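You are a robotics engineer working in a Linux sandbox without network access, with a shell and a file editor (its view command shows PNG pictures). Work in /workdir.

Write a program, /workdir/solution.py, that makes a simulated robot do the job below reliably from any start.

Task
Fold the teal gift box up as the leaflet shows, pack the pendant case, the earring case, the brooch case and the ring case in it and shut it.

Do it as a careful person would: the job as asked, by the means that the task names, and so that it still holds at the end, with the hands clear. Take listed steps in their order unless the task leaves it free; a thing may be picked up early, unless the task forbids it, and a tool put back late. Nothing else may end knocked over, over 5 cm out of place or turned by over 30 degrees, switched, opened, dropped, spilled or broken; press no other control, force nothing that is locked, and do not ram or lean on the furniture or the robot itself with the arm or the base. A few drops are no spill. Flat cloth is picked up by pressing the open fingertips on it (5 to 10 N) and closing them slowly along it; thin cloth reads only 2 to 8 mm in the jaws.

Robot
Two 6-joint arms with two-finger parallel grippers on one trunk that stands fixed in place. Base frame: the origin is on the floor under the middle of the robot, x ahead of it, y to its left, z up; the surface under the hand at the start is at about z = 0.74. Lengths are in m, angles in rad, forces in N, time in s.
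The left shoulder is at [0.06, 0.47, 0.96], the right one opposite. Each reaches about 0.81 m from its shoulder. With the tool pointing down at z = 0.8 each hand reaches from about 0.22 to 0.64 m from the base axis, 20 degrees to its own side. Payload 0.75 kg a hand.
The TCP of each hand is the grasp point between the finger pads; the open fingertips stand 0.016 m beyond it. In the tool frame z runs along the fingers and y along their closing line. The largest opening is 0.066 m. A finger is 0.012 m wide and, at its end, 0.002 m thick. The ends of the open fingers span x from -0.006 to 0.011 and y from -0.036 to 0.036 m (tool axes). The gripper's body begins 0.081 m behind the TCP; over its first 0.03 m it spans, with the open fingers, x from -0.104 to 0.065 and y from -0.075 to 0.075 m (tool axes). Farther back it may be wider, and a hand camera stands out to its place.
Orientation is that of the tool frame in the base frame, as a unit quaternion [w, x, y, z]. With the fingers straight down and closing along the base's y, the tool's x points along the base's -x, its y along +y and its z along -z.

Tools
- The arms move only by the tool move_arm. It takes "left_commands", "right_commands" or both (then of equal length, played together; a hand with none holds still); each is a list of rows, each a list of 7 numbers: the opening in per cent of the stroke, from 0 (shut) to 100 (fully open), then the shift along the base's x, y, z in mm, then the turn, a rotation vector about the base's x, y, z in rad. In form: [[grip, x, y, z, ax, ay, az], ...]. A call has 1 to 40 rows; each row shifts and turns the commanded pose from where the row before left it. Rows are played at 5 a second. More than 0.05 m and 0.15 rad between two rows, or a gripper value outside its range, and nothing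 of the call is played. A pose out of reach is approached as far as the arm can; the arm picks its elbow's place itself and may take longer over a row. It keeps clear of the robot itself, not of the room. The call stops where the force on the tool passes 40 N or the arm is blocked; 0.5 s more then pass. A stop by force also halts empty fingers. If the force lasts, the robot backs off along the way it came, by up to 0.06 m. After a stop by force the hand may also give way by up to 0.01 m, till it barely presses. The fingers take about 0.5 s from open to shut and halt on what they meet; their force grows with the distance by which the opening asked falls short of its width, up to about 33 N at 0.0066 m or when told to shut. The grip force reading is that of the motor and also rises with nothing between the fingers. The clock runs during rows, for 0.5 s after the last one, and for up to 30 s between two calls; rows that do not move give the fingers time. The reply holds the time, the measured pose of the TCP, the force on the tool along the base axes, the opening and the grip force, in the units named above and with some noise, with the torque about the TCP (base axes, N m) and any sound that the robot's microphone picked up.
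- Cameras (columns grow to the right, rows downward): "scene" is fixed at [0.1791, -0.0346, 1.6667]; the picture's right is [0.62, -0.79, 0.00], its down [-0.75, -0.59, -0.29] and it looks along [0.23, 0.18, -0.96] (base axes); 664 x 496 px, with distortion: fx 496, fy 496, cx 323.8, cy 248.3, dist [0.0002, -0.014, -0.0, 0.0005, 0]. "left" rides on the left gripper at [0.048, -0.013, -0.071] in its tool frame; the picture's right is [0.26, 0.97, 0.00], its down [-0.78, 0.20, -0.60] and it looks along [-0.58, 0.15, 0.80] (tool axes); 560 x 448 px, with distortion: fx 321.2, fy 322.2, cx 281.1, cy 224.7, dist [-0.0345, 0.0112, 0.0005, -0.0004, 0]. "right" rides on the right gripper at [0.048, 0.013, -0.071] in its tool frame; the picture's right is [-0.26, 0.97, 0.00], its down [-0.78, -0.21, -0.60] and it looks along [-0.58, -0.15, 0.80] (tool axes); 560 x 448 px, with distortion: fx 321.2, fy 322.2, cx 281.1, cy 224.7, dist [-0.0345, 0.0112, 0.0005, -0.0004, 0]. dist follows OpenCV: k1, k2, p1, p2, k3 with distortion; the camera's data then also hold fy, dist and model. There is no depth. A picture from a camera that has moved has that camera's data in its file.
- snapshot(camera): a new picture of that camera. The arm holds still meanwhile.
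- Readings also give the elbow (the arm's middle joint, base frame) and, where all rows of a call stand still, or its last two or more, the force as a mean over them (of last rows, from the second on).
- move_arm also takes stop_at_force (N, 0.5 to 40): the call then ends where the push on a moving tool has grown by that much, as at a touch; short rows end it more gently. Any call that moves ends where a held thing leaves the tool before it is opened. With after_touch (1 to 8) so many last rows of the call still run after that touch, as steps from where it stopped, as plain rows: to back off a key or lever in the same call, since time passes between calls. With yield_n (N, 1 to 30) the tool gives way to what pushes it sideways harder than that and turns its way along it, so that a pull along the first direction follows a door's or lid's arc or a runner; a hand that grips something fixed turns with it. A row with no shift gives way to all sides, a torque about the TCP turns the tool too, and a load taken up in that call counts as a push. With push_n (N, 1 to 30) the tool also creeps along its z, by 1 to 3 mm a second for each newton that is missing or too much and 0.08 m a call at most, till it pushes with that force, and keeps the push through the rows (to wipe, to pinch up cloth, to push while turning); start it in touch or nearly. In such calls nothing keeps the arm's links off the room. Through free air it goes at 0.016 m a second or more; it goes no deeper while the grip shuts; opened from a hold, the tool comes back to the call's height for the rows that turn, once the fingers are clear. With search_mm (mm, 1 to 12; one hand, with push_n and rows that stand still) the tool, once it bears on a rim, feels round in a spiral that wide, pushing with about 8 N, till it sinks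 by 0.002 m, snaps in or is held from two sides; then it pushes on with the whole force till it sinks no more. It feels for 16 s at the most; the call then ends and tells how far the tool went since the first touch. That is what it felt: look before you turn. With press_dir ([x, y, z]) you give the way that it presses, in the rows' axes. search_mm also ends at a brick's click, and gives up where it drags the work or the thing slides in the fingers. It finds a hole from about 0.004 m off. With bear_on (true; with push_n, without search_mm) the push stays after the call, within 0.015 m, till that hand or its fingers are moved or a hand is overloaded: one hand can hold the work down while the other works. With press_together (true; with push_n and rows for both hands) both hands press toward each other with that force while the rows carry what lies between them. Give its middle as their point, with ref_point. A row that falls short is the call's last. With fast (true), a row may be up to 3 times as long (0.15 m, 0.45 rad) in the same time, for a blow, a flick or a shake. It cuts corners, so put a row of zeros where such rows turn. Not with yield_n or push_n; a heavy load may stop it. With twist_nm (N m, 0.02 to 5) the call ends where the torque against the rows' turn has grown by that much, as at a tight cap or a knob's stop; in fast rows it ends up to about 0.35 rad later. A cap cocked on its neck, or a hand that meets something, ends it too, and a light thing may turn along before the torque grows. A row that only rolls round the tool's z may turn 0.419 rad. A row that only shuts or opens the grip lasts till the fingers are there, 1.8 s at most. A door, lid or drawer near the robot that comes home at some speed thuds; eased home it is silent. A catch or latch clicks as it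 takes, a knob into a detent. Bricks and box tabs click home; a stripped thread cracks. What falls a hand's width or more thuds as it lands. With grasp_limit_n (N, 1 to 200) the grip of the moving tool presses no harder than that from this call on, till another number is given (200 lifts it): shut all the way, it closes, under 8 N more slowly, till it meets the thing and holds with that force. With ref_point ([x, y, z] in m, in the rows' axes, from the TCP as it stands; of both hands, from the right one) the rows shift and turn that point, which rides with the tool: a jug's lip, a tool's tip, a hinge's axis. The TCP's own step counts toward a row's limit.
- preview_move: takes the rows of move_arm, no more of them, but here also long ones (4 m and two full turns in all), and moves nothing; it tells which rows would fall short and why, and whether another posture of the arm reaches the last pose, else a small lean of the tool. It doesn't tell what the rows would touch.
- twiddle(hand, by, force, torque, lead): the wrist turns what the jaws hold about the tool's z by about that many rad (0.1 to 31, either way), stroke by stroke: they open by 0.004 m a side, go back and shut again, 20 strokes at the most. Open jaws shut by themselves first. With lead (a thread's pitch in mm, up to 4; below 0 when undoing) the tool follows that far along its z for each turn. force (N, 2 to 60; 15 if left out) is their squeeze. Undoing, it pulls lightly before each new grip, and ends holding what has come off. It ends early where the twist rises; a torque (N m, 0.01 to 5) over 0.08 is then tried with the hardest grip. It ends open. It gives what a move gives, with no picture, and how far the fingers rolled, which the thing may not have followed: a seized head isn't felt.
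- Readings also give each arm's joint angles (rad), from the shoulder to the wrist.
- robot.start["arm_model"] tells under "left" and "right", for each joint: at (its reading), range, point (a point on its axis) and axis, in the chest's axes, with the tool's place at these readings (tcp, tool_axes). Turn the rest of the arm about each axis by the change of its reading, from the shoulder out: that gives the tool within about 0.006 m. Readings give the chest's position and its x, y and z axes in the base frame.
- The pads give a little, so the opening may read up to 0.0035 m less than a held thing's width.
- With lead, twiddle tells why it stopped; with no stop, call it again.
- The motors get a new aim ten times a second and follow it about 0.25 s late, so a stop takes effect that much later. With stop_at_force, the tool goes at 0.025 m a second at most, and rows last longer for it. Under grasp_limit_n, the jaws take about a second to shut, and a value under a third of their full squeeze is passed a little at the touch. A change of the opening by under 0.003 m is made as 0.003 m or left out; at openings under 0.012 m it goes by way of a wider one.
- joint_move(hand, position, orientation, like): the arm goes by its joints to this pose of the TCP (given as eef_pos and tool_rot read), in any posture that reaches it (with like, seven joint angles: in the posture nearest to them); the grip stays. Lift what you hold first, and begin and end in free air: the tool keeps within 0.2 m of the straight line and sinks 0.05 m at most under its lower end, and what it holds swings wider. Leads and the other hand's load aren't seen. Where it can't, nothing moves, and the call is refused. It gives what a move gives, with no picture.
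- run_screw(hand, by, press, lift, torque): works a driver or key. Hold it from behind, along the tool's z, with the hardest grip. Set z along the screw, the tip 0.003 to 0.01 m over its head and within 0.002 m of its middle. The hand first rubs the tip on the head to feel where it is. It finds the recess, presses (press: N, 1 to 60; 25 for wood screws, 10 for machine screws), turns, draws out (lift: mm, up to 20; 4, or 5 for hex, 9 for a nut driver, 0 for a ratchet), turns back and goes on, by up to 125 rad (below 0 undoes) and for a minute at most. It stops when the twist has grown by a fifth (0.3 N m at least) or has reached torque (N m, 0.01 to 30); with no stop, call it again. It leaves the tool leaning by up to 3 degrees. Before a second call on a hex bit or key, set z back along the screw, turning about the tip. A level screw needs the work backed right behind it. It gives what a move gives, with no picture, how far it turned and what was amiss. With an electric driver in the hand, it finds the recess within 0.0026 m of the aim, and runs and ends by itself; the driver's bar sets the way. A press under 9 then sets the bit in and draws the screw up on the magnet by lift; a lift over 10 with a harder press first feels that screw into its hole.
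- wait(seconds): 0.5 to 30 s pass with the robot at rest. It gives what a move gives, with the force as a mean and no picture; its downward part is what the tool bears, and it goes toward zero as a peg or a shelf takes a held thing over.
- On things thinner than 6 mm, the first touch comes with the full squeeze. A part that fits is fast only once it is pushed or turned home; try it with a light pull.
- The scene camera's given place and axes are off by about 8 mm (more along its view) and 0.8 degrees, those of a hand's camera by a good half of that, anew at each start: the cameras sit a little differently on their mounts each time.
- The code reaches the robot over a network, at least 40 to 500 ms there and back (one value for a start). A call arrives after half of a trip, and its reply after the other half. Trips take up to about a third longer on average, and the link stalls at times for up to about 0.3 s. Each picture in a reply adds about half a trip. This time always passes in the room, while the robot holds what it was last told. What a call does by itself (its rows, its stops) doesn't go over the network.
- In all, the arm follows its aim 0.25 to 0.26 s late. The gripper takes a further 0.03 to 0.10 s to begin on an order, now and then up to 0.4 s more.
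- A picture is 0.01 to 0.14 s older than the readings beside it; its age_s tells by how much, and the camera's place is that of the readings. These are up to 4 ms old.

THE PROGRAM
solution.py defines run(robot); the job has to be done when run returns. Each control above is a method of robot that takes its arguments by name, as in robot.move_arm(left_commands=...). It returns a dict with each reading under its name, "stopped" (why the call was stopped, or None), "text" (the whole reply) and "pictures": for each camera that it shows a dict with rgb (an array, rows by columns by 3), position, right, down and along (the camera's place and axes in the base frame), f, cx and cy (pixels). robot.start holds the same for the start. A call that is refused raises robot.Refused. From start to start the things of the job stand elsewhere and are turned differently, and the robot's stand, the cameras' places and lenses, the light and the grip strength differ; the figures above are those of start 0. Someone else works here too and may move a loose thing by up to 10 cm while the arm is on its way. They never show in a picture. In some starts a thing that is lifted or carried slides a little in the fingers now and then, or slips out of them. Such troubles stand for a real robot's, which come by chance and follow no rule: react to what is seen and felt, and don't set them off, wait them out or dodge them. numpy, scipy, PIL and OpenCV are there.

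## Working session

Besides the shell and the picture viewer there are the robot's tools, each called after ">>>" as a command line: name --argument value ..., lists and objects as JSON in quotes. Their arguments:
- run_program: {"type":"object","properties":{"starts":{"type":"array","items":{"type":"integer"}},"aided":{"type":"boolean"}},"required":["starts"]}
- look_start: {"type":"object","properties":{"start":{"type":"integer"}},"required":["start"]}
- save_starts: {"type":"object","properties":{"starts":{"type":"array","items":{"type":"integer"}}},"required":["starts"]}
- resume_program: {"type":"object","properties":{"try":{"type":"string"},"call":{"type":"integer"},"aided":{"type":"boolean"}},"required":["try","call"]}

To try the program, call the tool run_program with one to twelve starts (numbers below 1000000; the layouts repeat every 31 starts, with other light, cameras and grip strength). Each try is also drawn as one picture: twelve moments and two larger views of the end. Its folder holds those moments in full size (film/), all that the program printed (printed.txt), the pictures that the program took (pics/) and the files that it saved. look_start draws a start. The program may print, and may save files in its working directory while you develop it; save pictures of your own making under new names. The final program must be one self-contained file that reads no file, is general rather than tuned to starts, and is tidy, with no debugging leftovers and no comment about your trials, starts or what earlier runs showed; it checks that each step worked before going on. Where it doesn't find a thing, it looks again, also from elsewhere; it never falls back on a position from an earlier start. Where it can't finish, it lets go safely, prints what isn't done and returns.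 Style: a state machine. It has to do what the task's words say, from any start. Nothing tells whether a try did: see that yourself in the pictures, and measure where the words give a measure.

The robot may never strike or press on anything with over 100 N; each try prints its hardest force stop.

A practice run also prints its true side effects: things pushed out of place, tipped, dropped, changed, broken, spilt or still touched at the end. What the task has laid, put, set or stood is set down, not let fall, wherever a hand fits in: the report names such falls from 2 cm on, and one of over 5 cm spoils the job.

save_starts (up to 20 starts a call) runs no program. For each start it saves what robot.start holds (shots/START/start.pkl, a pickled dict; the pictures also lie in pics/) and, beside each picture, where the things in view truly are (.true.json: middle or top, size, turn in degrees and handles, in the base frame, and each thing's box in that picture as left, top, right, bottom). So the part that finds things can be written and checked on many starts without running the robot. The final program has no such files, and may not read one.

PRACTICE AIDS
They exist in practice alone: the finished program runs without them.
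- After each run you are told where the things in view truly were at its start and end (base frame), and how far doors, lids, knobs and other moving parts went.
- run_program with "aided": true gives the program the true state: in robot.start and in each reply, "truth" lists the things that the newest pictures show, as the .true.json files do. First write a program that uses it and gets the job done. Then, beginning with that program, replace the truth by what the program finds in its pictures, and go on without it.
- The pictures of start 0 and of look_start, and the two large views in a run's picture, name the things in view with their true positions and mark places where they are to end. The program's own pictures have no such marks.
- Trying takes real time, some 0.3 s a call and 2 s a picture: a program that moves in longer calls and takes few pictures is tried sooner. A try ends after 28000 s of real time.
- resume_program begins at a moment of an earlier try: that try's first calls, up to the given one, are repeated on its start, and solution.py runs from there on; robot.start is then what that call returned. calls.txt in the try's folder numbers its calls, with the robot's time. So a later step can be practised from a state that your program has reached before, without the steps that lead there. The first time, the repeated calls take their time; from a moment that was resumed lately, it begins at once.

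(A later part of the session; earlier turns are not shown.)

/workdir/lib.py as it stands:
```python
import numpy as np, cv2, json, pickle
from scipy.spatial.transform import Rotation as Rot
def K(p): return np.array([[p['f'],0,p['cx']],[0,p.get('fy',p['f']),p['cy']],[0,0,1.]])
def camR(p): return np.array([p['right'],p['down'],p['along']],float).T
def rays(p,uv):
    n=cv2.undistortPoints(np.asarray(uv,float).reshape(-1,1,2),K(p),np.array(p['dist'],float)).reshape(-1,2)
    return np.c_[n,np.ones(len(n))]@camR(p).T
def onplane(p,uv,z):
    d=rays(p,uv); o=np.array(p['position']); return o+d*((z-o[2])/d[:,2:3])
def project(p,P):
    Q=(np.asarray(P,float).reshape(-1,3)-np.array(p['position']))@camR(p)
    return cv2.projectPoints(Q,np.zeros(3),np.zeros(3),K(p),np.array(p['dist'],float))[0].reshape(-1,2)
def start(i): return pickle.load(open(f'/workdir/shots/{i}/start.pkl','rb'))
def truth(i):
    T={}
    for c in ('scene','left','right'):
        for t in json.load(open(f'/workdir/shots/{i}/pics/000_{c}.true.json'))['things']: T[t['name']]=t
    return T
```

```bash
mkdir -p /workdir/src; cd /workdir/src; cat > a_geom.py <<'E'
import cv2
import numpy as np
from scipy.ndimage import map_coordinates
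from scipy.spatial.transform import Rotation

MM = 0.001
DEG = np.pi / 180
TABLE_Z = 0.74
EX, EY, EZ = np.eye(3)


# ---------------------------------------------------------------- rigid frames

def unit(v):
    v = np.asarray(v, float)
    return v / np.linalg.norm(v, axis=-1, keepdims=True)


def turn(rotvec):
    return cv2.Rodrigues(np.asarray(rotvec, float))[0]


def rotvec_of(rot):
    return Rotation.from_matrix(rot).as_rotvec()


def frame(rot=None, pos=(0, 0, 0)):
    out = np.eye(4)
    if rot is not None:
        out[:3, :3] = rot
    out[:3, 3] = pos
    return out


def inverse(pose):
    return frame(pose[:3, :3].T, -pose[:3, :3].T @ pose[:3, 3])


def carry(pose, points):
    return np.asarray(points, float) @ pose[:3, :3].T + pose[:3, 3]


def swing(point, rotvec):
    """The motion that turns about an axis through a point."""
    rot = turn(rotvec)
    return frame(rot, point - rot @ point)


def shifted(pose, shift):
    return frame(pose[:3, :3], pose[:3, 3] + shift)


def between(a, b, share):
    rot = turn(share * rotvec_of(b[:3, :3] @ a[:3, :3].T)) @ a[:3, :3]
    return frame(rot, a[:3, 3] + share * (b[:3, 3] - a[:3, 3]))


def gap(a, b):
    """Distance and angle from one pose to another."""
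    return np.linalg.norm(b[:3, 3] - a[:3, 3]), np.linalg.norm(rotvec_of(b[:3, :3] @ a[:3, :3].T))


def wrap(angle):
    return (angle + np.pi) % (2 * np.pi) - np.pi


# ---------------------------------------------------------------- the arms

class Chain:
    """Kinematics of one arm, with the small errors that set it apart from its readings.

    The errors are: six joint offsets, a shift of the shoulder, two link lengths and two sags.
    """

    ERRORS = np.array([0.03] * 6 + [0.003] * 3 + [0.001] * 2 + [0.0005] * 2)
    UPPER = np.array([0.05955, 0.0, 0.3])
    FORE, HAND = 0.3, 0.1998
    LOW = np.array([-3.054, -1.815, 0.035, -3.054, -1.832, -3.054])
    HIGH = np.array([3.054, 1.221, 3.106, 3.054, 2.199, 3.054])

    def __init__(self, side):
        self.sign = -1 if side == "left" else 1
        self.shoulder = np.array([0.06, -0.47 * self.sign, 0.96])

    def links(self, q, errors=None):
        """The tool's pose, the joints' axes and a point on each of them."""
        shoulder, upper, fore, s = self.shoulder, self.UPPER, self.FORE, self.sign
        if errors is not None:
            q = q + errors[:6]
            q[1:3] += errors[11:13] * self.weight_torques(q)
            shoulder, upper, fore = shoulder + errors[6:9], upper + errors[9] * EZ, fore + errors[10]
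        waist = turn(s * q[0] * EZ)
        elbow = shoulder + waist @ turn(q[1] * EY) @ upper
        arm = waist @ turn((q[1] + q[2]) * EY)
        wrist = elbow + fore * arm[:, 2]
        rolled = arm @ turn(s * q[3] * EZ)
        tool = rolled @ turn(q[4] * EY) @ turn(s * q[5] * EZ)
        axes = np.array([s * EZ, waist[:, 1], waist[:, 1], s * arm[:, 2], rolled[:, 1], s * tool[:, 2]])
        points = np.array([shoulder, shoulder, elbow, wrist, wrist, wrist])
        return frame(tool, wrist + self.HAND * tool[:, 2]), axes, points

    def pose(self, q, errors=None):
        return self.links(q, errors)[0]

    def weight_torques(self, q):
        """Roughly what the arm's own weight puts on shoulder and elbow, in N m."""
        upper = 0.05955 * np.cos(q[1]) + 0.3 * np.sin(q[1])
        slope = q[1] + q[2]
        hand = np.sin(slope) * np.cos(q[4]) + np.cos(slope) * np.sin(q[4]) * np.cos(q[3])
        elbow = 3.6 * np.sin(slope) + 0.58 * hand
        return np.array([21.2 * upper + elbow, elbow])

    def joints(self, pose, errors=None):
        """The joint readings at which the tool has this pose, or None if it is out of reach."""
        q = self._solve(pose)
        aim = pose
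        for _ in range(3 if errors is not None else 0):
            if q is None:
                break
            aim = aim @ inverse(self.pose(q, errors)) @ pose
            q = self._solve(aim)
        return q

    def _solve(self, pose):
        wrist = pose[:3, 3] - self.HAND * pose[:3, 2] - self.shoulder
        upper, crank = np.linalg.norm(self.UPPER), np.arctan2(self.UPPER[0], self.UPPER[2])
        cos_bend = (wrist @ wrist - upper ** 2 - self.FORE ** 2) / (2 * upper * self.FORE)
        if abs(cos_bend) > 1:
            return None
        bend, heading = np.arccos(cos_bend), np.arctan2(wrist[1], wrist[0])
        lean = (np.arctan2(np.hypot(wrist[0], wrist[1]), wrist[2])
                - np.arctan2(self.FORE * np.sin(bend), upper + self.FORE * cos_bend))
        rest = (turn(heading * EZ) @ turn((lean + bend) * EY)).T @ pose[:3, :3]
        s = self.sign
        return np.array([s * heading, lean - crank, bend + crank, s * np.arctan2(rest[1, 2], rest[0, 2]),
                         np.arccos(np.clip(rest[2, 2], -1, 1)), s * np.arctan2(rest[2, 1], -rest[2, 0])])

    def room(self, q):
        """How far a posture is from the joint limits, a stretched elbow and a straight wrist."""
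        if q is None:
            return -1.0
        return min((q - self.LOW).min(), (self.HIGH - q).min(), q[2] - 0.4, q[4] - 0.15)


STROKE = 0.066
TIP = np.array([4.0, 0.0, 16.0]) * MM      # the middle of the shut fingertips in the tool frame


def finger_hull(side, opening):
    """Corners of one finger in the tool frame; side is +1 or -1 along the closing line."""
    rings = [(16, -1, 9, 0, 2), (-36, -22, 21, 5, 23), (-58, -29, 32, 7, 26), (-75, -22, 24, 7, 26)]
    return np.array([(x * MM, side * (opening / 2 + y * MM), z * MM)
                     for z, x0, x1, y0, y1 in rings for x in (x0, x1) for y in (y0, y1)])


def block(x0, x1, y0, y1, z0, z1):
    return np.array([(x, y, z) for x in (x0, x1) for y in (y0, y1) for z in (z0, z1)]) * MM


PALM = [block(-35, 32, -76, 76, -110, -74), block(-32, 32, -30, 30, -200, -110),
        block(-106, -30, -24, 24, -135, -80), block(30, 66, -26, 26, -100, -62)]


# ---------------------------------------------------------------- the box
# Box frame: origin under the middle of the floor, x to the right side, y to the lid, z up.

CARD = 3.0 * MM


class Panel:
    """A flat piece of the blank: its hinge and its convex parts, as they lie before folding.

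    A part is a list of corners in mm, anticlockwise. A third entry marks an edge that is not a cut.
    """

    def __init__(self, parent, pivot, axis, *parts, holes=()):
        self.parent = parent
        self.pivot = np.array([pivot[0] * MM, pivot[1] * MM, CARD / 2])
        self.axis = np.array([axis[0], axis[1], 0.0])
        self.parts, self.holes = parts, holes


def mirrored(part):
    marks = [corner[2:] for corner in part]
    return [(-part[i][0], part[i][1], *marks[i - 1]) for i in reversed(range(len(part)))]


def blank_panels():
    slot = [(29, -64.3), (66, -64.3), (66, -59.6), (29, -59.6)]
    tab = [(32, -155.8), (63, -155.8), (64.5, -152.9, 1), (30.5, -152.9)]
    panels = {
        "floor": Panel(None, (0, 0), (0, 0), [(-86.4, -66.6, 1), (86.4, -66.6, 1), (86.4, 66.6, 1), (-86.4, 66.6, 1)],
                       holes=(slot, mirrored(slot))),
        "front": Panel("floor", (0, -66.6), (-1, 0),
                       [(-86.8, -106.7, 1), (86.8, -106.7), (86.8, -66.6, 1), (-86.8, -66.6)]),
        "top": Panel("front", (0, -106.7), (-1, 0),
                     [(-85, -113.5, 1), (85, -113.5), (85, -106.7, 1), (-85, -106.7)]),
        "inner": Panel("top", (0, -113.5), (-1, 0),
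                       [(-80.6, -152.9), (80.6, -152.9), (83.7, -113.5, 1), (-83.7, -113.5)], tab, mirrored(tab)),
        "back": Panel("floor", (0, 66.6), (1, 0), [(-86.6, 66.6, 1), (86.6, 66.6), (86.6, 106.8, 1), (-86.6, 106.8)]),
        "lid": Panel("back", (0, 106.8), (1, 0),
                     [(-81.8, 106.8, 1), (81.8, 106.8, 1), (81.8, 230.1, 1), (-81.8, 230.1, 1)]),
        "flap": Panel("lid", (0, 230.1), (1, 0), [(-77.3, 230.1, 1), (77.3, 230.1), (65.9, 261.6), (-65.9, 261.6)]),
    }
    side = [(86.4, -66), (126.5, -66), (126.5, 63.2), (86.4, 63.2, 1)]
    front_ear = [(89.5, -116.6), (114.4, -116.6), (124.5, -96.6), (124.5, -63.2, 1), (89.5, -63.2)]
    back_ear = [(89.5, 63.2, 1), (124.5, 63.2), (124.5, 89.8), (114.6, 109.5), (89.5, 109.5)]
    wing = [(81.8, 111), (88, 112.3), (95, 116.5), (102, 124.5), (108.3, 135), (114, 147), (114, 210.6),
            (81.8, 223.2, 1)]
    for name, s, copy in (("right", 1, list), ("left", -1, mirrored)):
        panels[name + " side"] = Panel("floor", (s * 86.4, 0), (0, -s), copy(side))
        panels[name + " front ear"] = Panel(name + " side", (0, -63.2), (-1, 0), copy(front_ear))
        panels[name + " back ear"] = Panel(name + " side", (0, 63.2), (1, 0), copy(back_ear))
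        panels[name + " wing"] = Panel("lid", (s * 81.8, 0), (0, -s), copy(wing))
    return panels


PANELS = blank_panels()
CREASES = [name for name in PANELS if name != "floor"]


def panel_frames(floor, angles):
    """For each panel, the motion from the flat blank to where it is now."""
    frames = {"floor": floor}
    for name in CREASES:
        panel = PANELS[name]
        frames[name] = frames[panel.parent] @ swing(panel.pivot, panel.axis * angles.get(name, 0.0))
    return frames


def hinged_on(name):
    """The creases between the floor and this panel."""
    return [] if name == "floor" else hinged_on(PANELS[name].parent) + [name]


class Solid:
    """A convex slab of the blank as half-spaces, with points along its edges."""

    def __init__(self, panel, part, hole=False):
        self.panel = panel
        self.corners = np.array([corner[:2] for corner in part]) * MM
        ahead = np.roll(self.corners, -1, axis=0) - self.corners
        out = unit(np.c_[ahead[:, 1], -ahead[:, 0], np.zeros(len(part))])
        self.normals = np.r_[[EZ, -EZ], out]
        self.offsets = np.r_[CARD + hole * 1e-4, 0.0, (out[:, :2] * self.corners).sum(axis=1)]
        self.teal = np.array([not hole] * 2 + [len(corner) > 2 for corner in part])
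        self.vertices = np.array([(*corner, z) for z in (0, CARD) for corner in self.corners])
        points, tangents = [], []
        for start, step in zip(self.corners, ahead):
            length = np.linalg.norm(step)
            count = int((length - 3 * MM) / (4 * MM))
            for share in 0.5 + (np.arange(count) - (count - 1) / 2) * 4 * MM / length:
                for z in (CARD,) if hole else (0.0, CARD):
                    points.append((*(start + share * step), z))
                    tangents.append((*(step / length), 0.0))
        self.points, self.tangents = np.reshape(points, (-1, 3)), np.reshape(tangents, (-1, 3))


SOLIDS = ([Solid(name, part) for name, panel in PANELS.items() for part in panel.parts]
          + [Solid("floor", part, hole=True) for part in PANELS["floor"].holes])


def cast(frames, origin, rays):
    """For each ray: the depth of the first hit on the blank, and whether that spot is teal."""
    depth, teal = np.full(len(rays), np.inf), np.zeros(len(rays), bool)
    for solid in SOLIDS:
        pose = frames[solid.panel]
        normals = solid.normals @ pose[:3, :3].T
        slope = rays @ normals.T
        reach = (solid.offsets + normals @ (pose[:3, 3] - origin)) / np.where(abs(slope) < 1e-9, 1e-9, slope)
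        entry = np.where(slope <= -1e-9, reach, -np.inf)
        first = entry.max(axis=1)
        hit = (first < np.where(slope > -1e-9, reach, np.inf).min(axis=1)) & (first > 0) & (first < depth)
        depth[hit], teal[hit] = first[hit], solid.teal[entry[hit].argmax(axis=1)]
    return depth, teal
E
cat > b_vision.py <<'E'


# ---------------------------------------------------------------- pictures

class Picture:
    """A picture with the lens distortion taken out, and the arm's joints when it was taken."""

    def __init__(self, camera, data, joints, openings):
        self.camera, self.joints, self.openings = camera, joints, openings
        self.focal = np.array([data["f"], data.get("fy", data["f"])])
        self.centre = np.array([data["cx"], data["cy"]])
        self.given = frame(np.array([data["right"], data["down"], data["along"]], float).T, data["position"])
        lens = np.array([[self.focal[0], 0, self.centre[0]], [0, self.focal[1], self.centre[1]], [0, 0, 1]])
        self.height, self.width = data["rgb"].shape[:2]
        maps = cv2.initUndistortRectifyMap(lens, np.array(data.get("dist", np.zeros(5)), float), None, lens,
                                           (self.width, self.height), cv2.CV_32FC1)
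        rgb = cv2.remap(np.asarray(data["rgb"], np.float32), *maps, cv2.INTER_LINEAR, borderMode=cv2.BORDER_REPLICATE)
        self.rgb = cv2.GaussianBlur(rgb, (0, 0), 0.7)
        red, green, blue = np.moveaxis(self.rgb, 2, 0)
        self.teal = green - 1.1 * red - np.maximum(0, blue - 1.15 * green)
        self.is_teal = (green > 1.45 * red + 4) & (green > 0.78 * blue) & (blue > 0.6 * green)

    def pixels(self, pose, points):
        """Where points fall in the picture from this camera pose, and their depths."""
        local = carry(inverse(pose), points)
        return local[:, :2] / np.maximum(local[:, 2:], 1e-3) * self.focal + self.centre, local[:, 2]

    def rays(self, pose, pixels):
        """Directions through pixels, scaled to a depth of one."""
        return np.c_[(pixels - self.centre) / self.focal, np.ones(len(pixels))] @ pose[:3, :3].T

    def inside(self, pixels, margin=3):
        return ((pixels > margin) & (pixels < (self.width - 1 - margin, self.height - 1 - margin))).all(axis=1)

    def at(self, image, pixels):
        index = np.clip(np.round(pixels), 0, (self.width - 1, self.height - 1)).astype(int)
        return image[index[..., 1], index[..., 0]]

    def slopes(self, pose, points, across):
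        """How far each point's pixel moves along `across` per metre that the point moves."""
        local = carry(inverse(pose), points)
        weighed = across * self.focal / local[:, 2:]
        return np.c_[weighed, -(weighed * local[:, :2]).sum(axis=1) / local[:, 2]] @ pose[:3, :3].T

    def falling_edges(self, image, pixels, across, reach, least):
        """Where the image falls most steeply along `across`, near each pixel, and if it does at all."""
        steps = np.arange(-np.ceil(reach.max()) - 1.5, np.ceil(reach.max()) + 1.6, 0.5)
        spots = pixels[:, None] + steps[None, :, None] * across[:, None]
        profile = map_coordinates(image, [spots[..., 1], spots[..., 0]], order=1, mode="nearest")
        fall, steps = profile[:, :-4] - profile[:, 4:], steps[2:-2]
        peak = (fall[:, 1:-1] >= fall[:, :-2]) & (fall[:, 1:-1] > fall[:, 2:])
        off = abs(steps[1:-1]) / reach[:, None]
        merit = np.where(peak & (off <= 1), np.sqrt(np.maximum(fall[:, 1:-1], 0)) * (1 - 0.6 * off), 0)
        best, row = merit.argmax(axis=1) + 1, np.arange(len(pixels))
        before, top, after = fall[row, best - 1], fall[row, best], fall[row, best + 1]
        offset = steps[best] + 0.25 * np.clip((before - after) / np.minimum(before - 2 * top + after, -1e-3), -1, 1)
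        return offset, (merit.max(axis=1) > 0) & (top > least)


# ---------------------------------------------------------------- what is believed of the world

class Belief:
    """A joint estimate of the arms' and cameras' errors and of the box's place and creases."""

    MOUNT = np.array([0.004] * 3 + [0.007] * 3)
    SCENE = np.array([0.01] * 3 + [0.015] * 3)
    JITTER = np.array([0.0002] * 3 + [0.001] * 3)
    # Lines on a fingertip's outline: a point, a direction, a length and the way into the finger.
    TIP_LINES = [((1.0, 0.0, 16.0), (1, 0, 0), 6, (0, 0.7, -0.7)),
                 ((-1.8, 0.2, 14.0), (-0.38, 0.09, -1), 14, (0.7, 0.7, 0)),
                 ((9.5, 2.8, 14.0), (0.23, 0.41, -1), 14, (-0.7, -0.7, 0))]

    def __init__(self):
        self.chains = {side: Chain(side) for side in ("left", "right")}
        blocks = [("left", Chain.ERRORS), ("right", Chain.ERRORS), ("left camera", self.MOUNT),
                  ("right camera", self.MOUNT), ("scene camera", self.SCENE), ("jitter", self.JITTER),
                  ("place", [0.02, 0.02, 0.1]), ("lift", [1e-4, 3e-4, 3e-4]), ("creases", [1e-3] * len(CREASES))]
        ends = np.cumsum([len(spread) for _, spread in blocks])
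        self.part = {name: np.arange(end - len(spread), end) for (name, spread), end in zip(blocks, ends)}
        self.part.update({name: self.part["creases"][i:i + 1] for i, name in enumerate(CREASES)})
        self.mean = np.zeros(ends[-1])
        self.cov = np.diag(np.concatenate([spread for _, spread in blocks]) ** 2)

    def __getitem__(self, name):
        return self.mean[self.part[name]]

    def angle(self, name):
        return float(self[name][0])

    def spread(self, name):
        return np.sqrt(np.diag(self.cov)[self.part[name]])

    def guess(self, name, value, spread):
        """Forget what was known of one part."""
        index = self.part[name]
        self.cov[index, :] = self.cov[:, index] = 0
        self.mean[index], self.cov[index, index] = value, np.square(spread)

    def loosen(self, name, spread):
        self.cov[self.part[name], self.part[name]] += np.square(spread)

    def box(self):
        (x, y, yaw), (z, pitch, roll) = self["place"], self["lift"]
        return frame(turn([pitch, roll, 0]) @ turn(yaw * EZ), (x, y, TABLE_Z + z))

    def angles(self):
        return dict(zip(CREASES, self["creases"]))

    def frames(self):
        return panel_frames(self.box(), self.angles())

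    def tool(self, side, q):
        return self.chains[side].pose(q, self[side])

    def camera(self, picture):
        pose, side = picture.given, picture.camera
        error, jitter = self[side + " camera"], self["jitter"]
        if side != "scene":
            q = picture.joints[side]
            pose = self.tool(side, q) @ inverse(self.chains[side].pose(q)) @ pose
        return pose @ frame(turn(error[3:] + jitter[3:]), error[:3] + jitter[:3])

    def _twists(self, pose_of, names):
        """How a pose moves with each of these parts: rows of (shift at the origin, turn)."""
        twists, base = np.zeros((len(self.mean), 6)), inverse(pose_of())
        for i in np.concatenate([self.part[name] for name in names]):
            self.mean[i] += 1e-6
            step = (pose_of() @ base - np.eye(4)) / 1e-6
            self.mean[i] -= 1e-6
            twists[i] = (*step[:3, 3], step[2, 1], step[0, 2], step[1, 0])
        return twists

    def hidden_by_robot(self, picture, pose, margin):
        """The pixels that the hands and arms may cover."""
        mask = np.zeros((picture.height, picture.width), np.uint8)
        for side, q in picture.joints.items():
            tool, _, points = self.chains[side].links(q, self[side])
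            hulls = [carry(tool, finger_hull(s, picture.openings[side])) for s in (1, -1)]
            if side != picture.camera:
                cube = block(-35, 35, -35, 35, -35, 35)
                hulls += [carry(tool, part) for part in PALM]
                hulls += [np.r_[points[i] + cube, points[i + 1] + cube] for i in (1, 2)]
            for hull in hulls:
                dense = (hull[:, None, None] + np.linspace(0, 1, 5)[:, None] * (hull - hull[:, None])[:, :, None])
                pixels, depth = picture.pixels(pose, dense.reshape(-1, 3))
                if (depth > 0.012).sum() > 2:
                    outline = cv2.convexHull(np.clip(pixels[depth > 0.012], -9000, 9000).astype(np.int32))
                    cv2.fillConvexPoly(mask, outline, 1)
        return cv2.dilate(mask, np.ones((2 * margin + 1,) * 2, np.uint8)) > 0

    def box_edges(self, picture, hidden):
        """The borders of teal that should show in a picture, and how they move with the estimate."""
        pose, frames = self.camera(picture), self.frames()
        points = np.concatenate([carry(frames[s.panel], s.points) for s in SOLIDS])
        tangents = np.concatenate([s.tangents @ frames[s.panel][:3, :3].T for s in SOLIDS])
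        owners = np.concatenate([[s.panel] * len(s.points) for s in SOLIDS])
        pixels, depth = picture.pixels(pose, points)
        keep = np.flatnonzero((depth > 0.02) & picture.inside(pixels) & ~picture.at(hidden, pixels))
        points, owners, pixels, depth = points[keep], owners[keep], pixels[keep], depth[keep]
        along = picture.pixels(pose, points + MM * tangents[keep])[0] - pixels + 1e-9
        across = unit(along[:, ::-1] * (1, -1))
        (near, behind), (far, ahead) = (cast(frames, pose[:3, 3], picture.rays(pose, pixels + s * across))
                                        for s in (-0.3, 0.3))
        nearest = np.minimum(near, far)
        keep = (behind != ahead) & (abs(nearest - depth) < 2.5 * MM)
        across[ahead] *= -1
        points, owners, pixels, across = points[keep], owners[keep], pixels[keep], across[keep]
        slopes = picture.slopes(pose, points, across)
        screws = np.c_[slopes, np.cross(points, slopes)]
        moving = ["jitter", picture.camera + " camera"] + [picture.camera] * (picture.camera != "scene")
        twists = self._twists(self.box, ["place", "lift"]) - self._twists(lambda: self.camera(picture), moving)
        jacobian = screws @ twists.T
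        for name in CREASES:
            hinge = frames[name]
            axis, pivot = hinge[:3, :3] @ PANELS[name].axis, carry(hinge, PANELS[name].pivot)
            borne = np.isin(owners, [other for other in CREASES if name in hinged_on(other)])
            jacobian[:, self.part[name][0]] = borne * (screws @ np.r_[np.cross(pivot, axis), axis])
        return pixels, across, jacobian, owners

    def tip_edges(self, picture):
        """The outline of the camera's own fingertips, in the form that box_edges gives."""
        side, pose = picture.camera, self.camera(picture)
        tool = self.tool(side, picture.joints[side])
        rows = []
        for s in (1, -1):
            flip, root = np.array([1, s, 1]), s * picture.openings[side] / 2 * EY
            for start, way, length, inward in self.TIP_LINES:
                for step in np.linspace(0, length, 8):
                    point = root + (start + step * unit(way)) * flip * MM
                    rows.append([point, point + unit(way) * flip * MM, point + np.array(inward) * flip * MM])
        points = carry(tool, rows)
        pixels, ahead, within = (picture.pixels(pose, points[:, i])[0] for i in range(3))
        across = unit((ahead - pixels)[:, ::-1] * (1, -1))
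        across *= np.sign(((within - pixels) * across).sum(axis=1))[:, None]
        slopes = picture.slopes(pose, points[:, 0], across)
        twists = self._twists(lambda: self.camera(picture), [side + " camera"])
        return pixels, across, -np.c_[slopes, np.cross(points[:, 0], slopes)] @ twists.T, np.full(len(pixels), "tips")

    def _fit(self, picture, image, edges, least, noise, rounds):
        """Pull the estimate onto the picture's edges. Returns owner and miss, in px, of each edge point."""
        prior, known = self.mean.copy(), np.linalg.inv(self.cov)
        doubt, information = self.cov, known
        for i in range(rounds):
            pixels, across, jacobian, owners = edges()
            if len(pixels) < 8:
                self.mean = prior
                return owners, np.full(len(owners), np.inf)
            sway = np.sqrt(np.einsum("ij,jk,ik->i", jacobian, self.cov, jacobian)) * 0.6 ** i
            sway = np.maximum(sway, np.sqrt(np.einsum("ij,jk,ik->i", jacobian, doubt, jacobian)))
            reach = np.clip(2.5 * sway + 2, 2.5, 35)
            offset, found = picture.falling_edges(image, pixels, across, reach, least)
            step = np.zeros(len(prior))
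            for softness in (0.6, 0.4, 0.25, 0.2):
                miss = (offset - jacobian @ step) / np.maximum(softness * reach, 0.6)
                weight = found / (1 + miss ** 2) ** 1.5 / (noise * np.maximum(1, reach / 6)) ** 2
                information = known + jacobian.T @ (jacobian * weight[:, None])
                step = np.linalg.solve(information, jacobian.T @ (weight * offset) + known @ (prior - self.mean))
            self.mean = self.mean + step
            doubt = np.linalg.inv(information)
        self.cov = (doubt + doubt.T) / 2
        return owners, np.where(found, abs(offset - jacobian @ step), np.inf)

    def fit_tips(self, picture):
        """Learn from the fingertips how the hand's camera sits. Returns the share of them found."""
        self.guess("jitter", 0, self.JITTER)
        light = 40 * np.log(picture.rgb.sum(axis=2) + 30)
        _, miss = self._fit(picture, light, lambda: self.tip_edges(picture), 4, 1.0, 8)
        return np.mean(miss < 1.2)

    def fit_box(self, picture, rounds=8):
        """Learn from the box's edges. Returns for each panel how many edge points fit and were due."""
        self.guess("jitter", 0, self.JITTER)
        hidden = self.hidden_by_robot(picture, self.camera(picture), 7)
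        level = np.median(picture.teal[picture.is_teal]) if picture.is_teal.any() else 30
        owners, miss = self._fit(picture, picture.teal, lambda: self.box_edges(picture, hidden), 0.12 * level, 0.9,
                                 rounds)
        return {name: (int((miss[owners == name] < 1.3).sum()), int((owners == name).sum())) for name in PANELS}

    def touched(self, side, q, point, height):
        """Learn that a point of the tool frame was at this height."""
        twists = self._twists(lambda: self.tool(side, q), [side])
        spot = carry(self.tool(side, q), point)
        row = twists @ np.r_[EZ, np.cross(spot, EZ)]
        gain = self.cov @ row / (row @ self.cov @ row + (0.4 * MM) ** 2)
        self.mean = self.mean + gain * (height - spot[2])
        self.cov = self.cov - np.outer(gain, row @ self.cov)


def find_blank(belief, pictures):
    """The flat blank's place (x, y, yaw) from the teal in some pictures, and how well it fits (0 to 1)."""
    cell = 5 * MM
    xs, ys = np.meshgrid(np.arange(-0.1, 0.95, cell), np.arange(-0.5, 0.8, cell))
    ground = np.c_[xs.ravel(), ys.ravel(), np.full(xs.size, TABLE_Z + CARD)]
    votes, looks = np.zeros(xs.size), np.zeros(xs.size)
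    for picture in pictures:
        pose = belief.camera(picture)
        pixels, depth = picture.pixels(pose, ground)
        teal = picture.at(picture.is_teal, pixels)
        dark = picture.at(picture.rgb.max(axis=2), pixels) < 0.45 * np.percentile(picture.rgb.max(axis=2), 75)
        seen = (depth > 0.05) & picture.inside(pixels) & (teal | ~dark)
        seen &= ~picture.at(belief.hidden_by_robot(picture, pose, 4), pixels)
        votes += seen * np.where(teal, 1.0, -1.0)
        looks += seen
    evidence = (votes / np.maximum(looks, 1)).reshape(xs.shape).astype(np.float32)
    half, best = 58, (-np.inf, None)
    for yaw in np.arange(0, 360, 3) * DEG:
        shape = np.zeros((2 * half + 1,) * 2, np.uint8)
        for solid in SOLIDS:
            corners = solid.corners @ turn(yaw * EZ)[:2, :2].T / cell + half
            cv2.fillConvexPoly(shape, np.round(corners * 16).astype(np.int32), 1, shift=4)
        template = 2.0 * shape - cv2.dilate(shape, np.ones((5, 5), np.uint8))
        match = cv2.matchTemplate(evidence, template.astype(np.float32), cv2.TM_CCORR) / abs(template).sum()
        row, column = np.unravel_index(match.argmax(), match.shape)
        if match[row, column] > best[0]:
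            best = match[row, column], np.array([xs[0, column + half], ys[row + half, 0], wrap(yaw)])
    return best[1], best[0]
E
cd ..; cat > tv.py <<'E'
import pickle, time, json
for f in ('a_geom','b_vision'): exec(open(f'/workdir/src/{f}.py').read())
np.set_printoptions(precision=2,suppress=True,linewidth=200)
def readq(B,r):
    J={}
    for h in ('left','right'):
        w,x,y,z=r[h+'_tool_rot']; J[h]=B.chains[h].joints(frame(Rotation.from_quat([x,y,z,w]).as_matrix(),r[h+'_eef_pos']))
    return J,{h:r[h+'_gripper_width'] for h in J}
def draw(B,p,tips=False,scale=1):
    im=np.ascontiguousarray(p.rgb[...,::-1].clip(0,255).astype(np.uint8)); im=cv2.resize(im,None,fx=scale,fy=scale,interpolation=cv2.INTER_CUBIC)
    hid=B.hidden_by_robot(p,B.camera(p),7)
    px,ac,_,_=B.tip_edges(p) if tips else B.box_edges(p,hid)
    if len(px):
        off,ok=p.falling_edges(40*np.log(p.rgb.sum(2)+30) if tips else p.teal,px,ac,np.full(len(px),2.5),4)
        for u,o,k in zip(px,off,ok): cv2.circle(im,tuple(np.round(((u+0.5)*scale-0.5)*16).astype(int)),16,(0,255,255) if k and abs(o)<1.3 else (0,0,255),-1,shift=4)
    return im
E
cat > t1.py <<'E'
from tv import *
import lib
res=[]
for i in range(31):
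    s=lib.start(i); B=Belief(); J,O=readq(B,s); P={c:Picture(c,s['pictures'][c],J,O) for c in s['pictures']}
    t=time.time(); pl,sc=find_blank(B,P.values()); t1=time.time()-t
    T=lib.truth(i)['teal gift box']; tr=np.r_[T['centre'][:2],T['yaw']*DEG]
    f=[B.fit_tips(P[h]) for h in ('left','right')]
    B.guess('place',pl,[0.015,0.015,0.06]); t=time.time(); o=[]
    for c in ('scene','left','right'):
        r=B.fit_box(P[c]); o.append('%d/%d'%tuple(np.sum(list(r.values()),0)))
    e=lambda p:np.r_[(p-tr)[:2]*1000,wrap(p[2]-tr[2])/DEG]
    print(i,'%.2f'%sc,e(pl),e(B['place']),np.array(f),o,'%.1f %.1f'%(t1,time.time()-t))
    res.append(np.r_[B['left camera'],B['right camera']]*1000)
print(np.median(res,0),np.std(res,0))
E
python3 t1.py
```

```text
0 0.80 [ 2. -1.  1.] [ 3.74 -0.69  0.43] [0.79 0.9 ] ['292/317', '179/183', '39/58'] 0.3 0.3
1 0.71 [-13. -28.  -1.] [  4.27 -19.28  -0.11] [0.75 0.71] ['178/218', '204/312', '49/60'] 0.3 0.3
2 0.81 [15. -9. -2.] [10.72 -8.91 -1.22] [0.79 0.88] ['367/396', '262/303', '56/59'] 0.3 0.4
3 0.78 [21.  1.  2.] [59.44  3.24 -4.44] [0.96 0.85] ['150/395', '18/262', '63/70'] 0.3 0.4
4 0.83 [ -4. -14.   2.] [ 4.72  2.25 -0.11] [0.94 0.96] ['239/345', '149/164', '63/63'] 0.3 0.3
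5 0.73 [ 3. 23.  1.] [ 7.13 12.55  0.51] [0.75 0.75] ['227/395', '277/284', '0/0'] 0.3 0.3
6 0.74 [ 6. -2.  1.] [-1.02 -3.74 -0.23] [0.79 0.9 ] ['247/306', '173/174', '58/59'] 0.3 0.3
7 0.62 [-22. -16.   0.] [ 2.78 -5.5  -5.67] [0.92 0.9 ] ['42/397', '249/293', '29/54'] 0.3 0.4
8 0.81 [ 1. -8. -1.] [ -0.38 -10.63   0.34] [0.69 0.96] ['298/397', '296/310', '67/73'] 0.3 0.4
9 0.67 [ -3. -22.   2.] [ 0.67  2.08 -0.81] [0.79 0.81] ['290/395', '317/389', '41/44'] 0.3 0.4
10 0.70 [-31. -12.   2.] [-9.78 -6.23 -0.02] [0.92 0.94] ['287/397', '245/248', '52/52'] 0.3 0.4
11 0.84 [-14.  28.   1.] [-3.98  4.41  0.01] [0.85 0.73] ['319/395', '229/234', '38/38'] 0.3 0.4
12 0.80 [0. 1. 0.] [-10.6   -5.64  -0.56] [0.69 0.44] ['295/393', '329/360', '42/49'] 0.3 0.4
13 0.62 [-11. -10.   0.] [ -6.04 -11.29  -0.06] [0.73 0.9 ] ['264/335', '282/343', '44/46'] 0.3 0.4
14 0.68 [26. 17. -2.] [26.97 42.11  3.28] [0.96 0.96] ['45/395', '203/370', '0/0'] 0.3 0.3
15 0.76 [ 3. 16.  1.] [-7.63  3.98  0.99] [0.92 0.9 ] ['277/396', '232/253', '0/3'] 0.3 0.3
16 0.65 [ 4.  7. -1.] [ 4.61  1.89 -0.31] [0.79 0.69] ['219/272', '224/242', '0/19'] 0.3 0.3
17 0.78 [-5. -4.  1.] [-1.01 -9.86  1.51] [0.79 1.  ] ['130/164', '266/345', '49/50'] 0.3 0.3
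18 0.79 [ 3. 11.  0.] [13.24 13.23 -0.23] [0.88 0.75] ['339/396', '233/237', '45/45'] 0.3 0.3
19 0.60 [ -6. -26.  -0.] [  9.95 -20.32  -0.53] [0.9 0.9] ['204/259', '144/177', '34/47'] 0.3 0.3
20 0.73 [ -9. -21.   1.] [ -3.35 -15.02   0.76] [0.83 0.92] ['281/396', '246/270', '37/39'] 0.3 0.4
21 0.77 [-13.  -8.   0.] [-6.77 -0.87  0.18] [0.98 0.88] ['317/378', '293/336', '0/7'] 0.3 0.3
22 0.56 [-49. -11.   0.] [-16.02  -0.78   0.55] [0.9  0.81] ['260/394', '238/295', '61/76'] 0.3 0.4
23 0.80 [  3. -18.   0.] [ 3.25 -7.77 -0.08] [1.   0.85] ['343/397', '272/285', '38/41'] 0.3 0.4
24 0.83 [-2. 11. -0.] [-7.48 10.13  0.64] [0.88 0.4 ] ['349/372', '333/356', '0/0'] 0.3 0.3
25 0.57 [-20.  -1.  -6.] [15.88 16.09 -1.79] [0.71 0.6 ] ['1/128', '141/249', '42/42'] 0.3 0.3
26 0.87 [ 2.  2. -2.] [ 6.29  7.08 -0.36] [0.71 0.56] ['322/396', '194/204', '27/27'] 0.3 0.3
27 0.75 [ -5. -27.   2.] [-6.64 -9.99  0.17] [0.94 0.83] ['298/393', '210/214', '40/42'] 0.3 0.3
28 0.83 [-2.  3. -1.] [5.87 5.74 0.26] [0.96 0.83] ['263/307', '332/332', '49/75'] 0.3 0.4
29 0.70 [ 5. 47.  0.] [-0.04 21.98  1.6 ] [0.46 0.77] ['225/395', '186/327', '67/72'] 0.3 0.4
30 0.79 [ 4. -2.  0.] [-3.57 -8.43  0.67] [0.81 0.71] ['317/396', '176/177', '59/59'] 0.3 0.3
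[-0.17 -0.14 -0.35  0.02  0.2   0.84 -0.47 -1.55  0.1   1.27  0.25  0.9 ] [2.14 3.01 5.43 3.32 2.82 3.07 1.91 2.89 3.75 2.39 1.86 1.3 ]
```

```bash
cd /workdir; cat > t2.py <<'E'
from tv import *
import lib
from scipy.optimize import least_squares
data=[]
for i in range(31):
    s=lib.start(i); B=Belief(); J,O=readq(B,s)
    for h in ('left','right'): data.append((h,Picture(h,s['pictures'][h],J,O)))
def setp(v):
    Belief.TIP_LINES=[((1.0,0.0+v[0],16.0),(1,v[1],0),6,(0,0.7,-0.7)),((-1.8+v[2],0.2+v[3],14.0),(-0.38+v[4],0.09+v[5],-1),14,(0.7,0.7,0)),((9.5+v[6],2.8+v[7],14.0),(0.23+v[8],0.41+v[9],-1),14,(-0.7,-0.7,0))]
v=np.zeros(10)
for it in range(4):
    setp(v); rows=[]; F=[]; M=[]
    for h,p in data:
        B=Belief(); F.append(B.fit_tips(p)); px,ac,Jm,_=B.tip_edges(p); M.append(B[h+' camera']*1000)
        off,ok=p.falling_edges(40*np.log(p.rgb.sum(2)+30),px,ac,np.full(len(px),4.),4)
        Jv=[]
        for k in range(10):
            w=v.copy(); w[k]+=1e-3; setp(w); Jv.append(((B.tip_edges(p)[0]-px)*ac).sum(1)/1e-3)
        setp(v); Jv=np.array(Jv).T; Jm=Jm[:,B.part[h+' camera']]
        r=off+Jm@B[h+' camera']
        if F[-1]>0.5:
            C=Jm[ok]@np.diag(Belief.MOUNT**2)@Jm[ok].T+np.diag(0.4**2+off[ok]**2); W=np.linalg.inv(np.linalg.cholesky(C)); rows.append(np.c_[W@Jv[ok],W@r[ok]])
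    A=np.vstack(rows); sig=np.array([1,.02,1,1,.1,.05,1,1,.1,.1])
    v=v+np.linalg.solve(A[:,:10].T@A[:,:10]+np.diag(1/sig**2),A[:,:10].T@A[:,10]-v/sig**2)
    print(np.round(v,3).tolist(),np.mean(F),np.sort(F)[:6]); M=np.array(M); print(np.median(M[::2],0),np.median(M[1::2],0),M.std(0))
setp(v); print(Belief.TIP_LINES)
ims=[]
for k in np.argsort(F)[[0,1,2,30]]:
    h,p=data[k]; B=Belief(); B.fit_tips(p); ims.append(draw(B,p,True,2)[200:560,160:1000])
cv2.imwrite('v/a.png',np.vstack([np.hstack(ims[:2]),np.hstack(ims[2:])]))
E
python3 t2.py
```

```text
[-0.513, 0.011, 0.187, -0.457, 0.019, 0.01, -0.606, 0.465, -0.019, -0.001] 0.8178763440860217 [0.4  0.44 0.46 0.56 0.6  0.69]
[-0.39 -0.5  -0.48  0.76  0.34  0.62] [-0.46 -1.63  0.09  1.18  0.22  1.06] [1.95 3.   4.66 2.8  1.87 2.12]
[-0.46, 0.007, 0.249, -0.467, 0.015, 0.013, -0.482, 0.042, -0.023, 0.007] 0.8924731182795699 [0.42 0.5  0.52 0.56 0.58 0.62]
[-0.45 -0.45  0.37  0.39 -0.03  0.24] [-0.48 -1.22  0.73  0.71 -0.03  0.94] [1.95 2.99 4.64 2.79 1.86 2.23]
[-0.501, 0.006, 0.287, -0.487, 0.017, 0.011, -0.488, 0.186, -0.019, -0.006] 0.8971774193548387 [0.44 0.52 0.54 0.6  0.6  0.62]
[-0.48 -0.4   0.31  0.38  0.09  0.09] [-0.51 -1.25  0.58  0.73 -0.07  0.89] [1.95 2.98 4.64 2.78 1.86 2.19]
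[-0.615, 0.008, 0.341, -0.607, 0.015, 0.012, -0.474, 0.031, -0.019, -0.006] 0.8938172043010753 [0.44 0.5  0.5  0.6  0.62 0.62]
[-0.44 -0.46  0.36  0.41  0.05  0.16] [-0.52 -1.23  0.78  0.73 -0.08  0.99] [1.95 2.98 4.64 2.79 1.86 2.19]
[((1.0, np.float64(-0.6153167041275124), 16.0), (1, np.float64(0.007875713096485144), 0), 6, (0, 0.7, -0.7)), ((np.float64(-1.4591455430251596), np.float64(-0.40692831899757836), 14.0), (np.float64(-0.3646307214514198), np.float64(0.10209955051907049), -1), 14, (0.7, 0.7, 0)), ((np.float64(9.02555011145713), np.float64(2.8306330697025244), 14.0), (np.float64(0.21064235841561052), np.float64(0.40377879977424214), -1), 14, (-0.7, -0.7, 0))]
```

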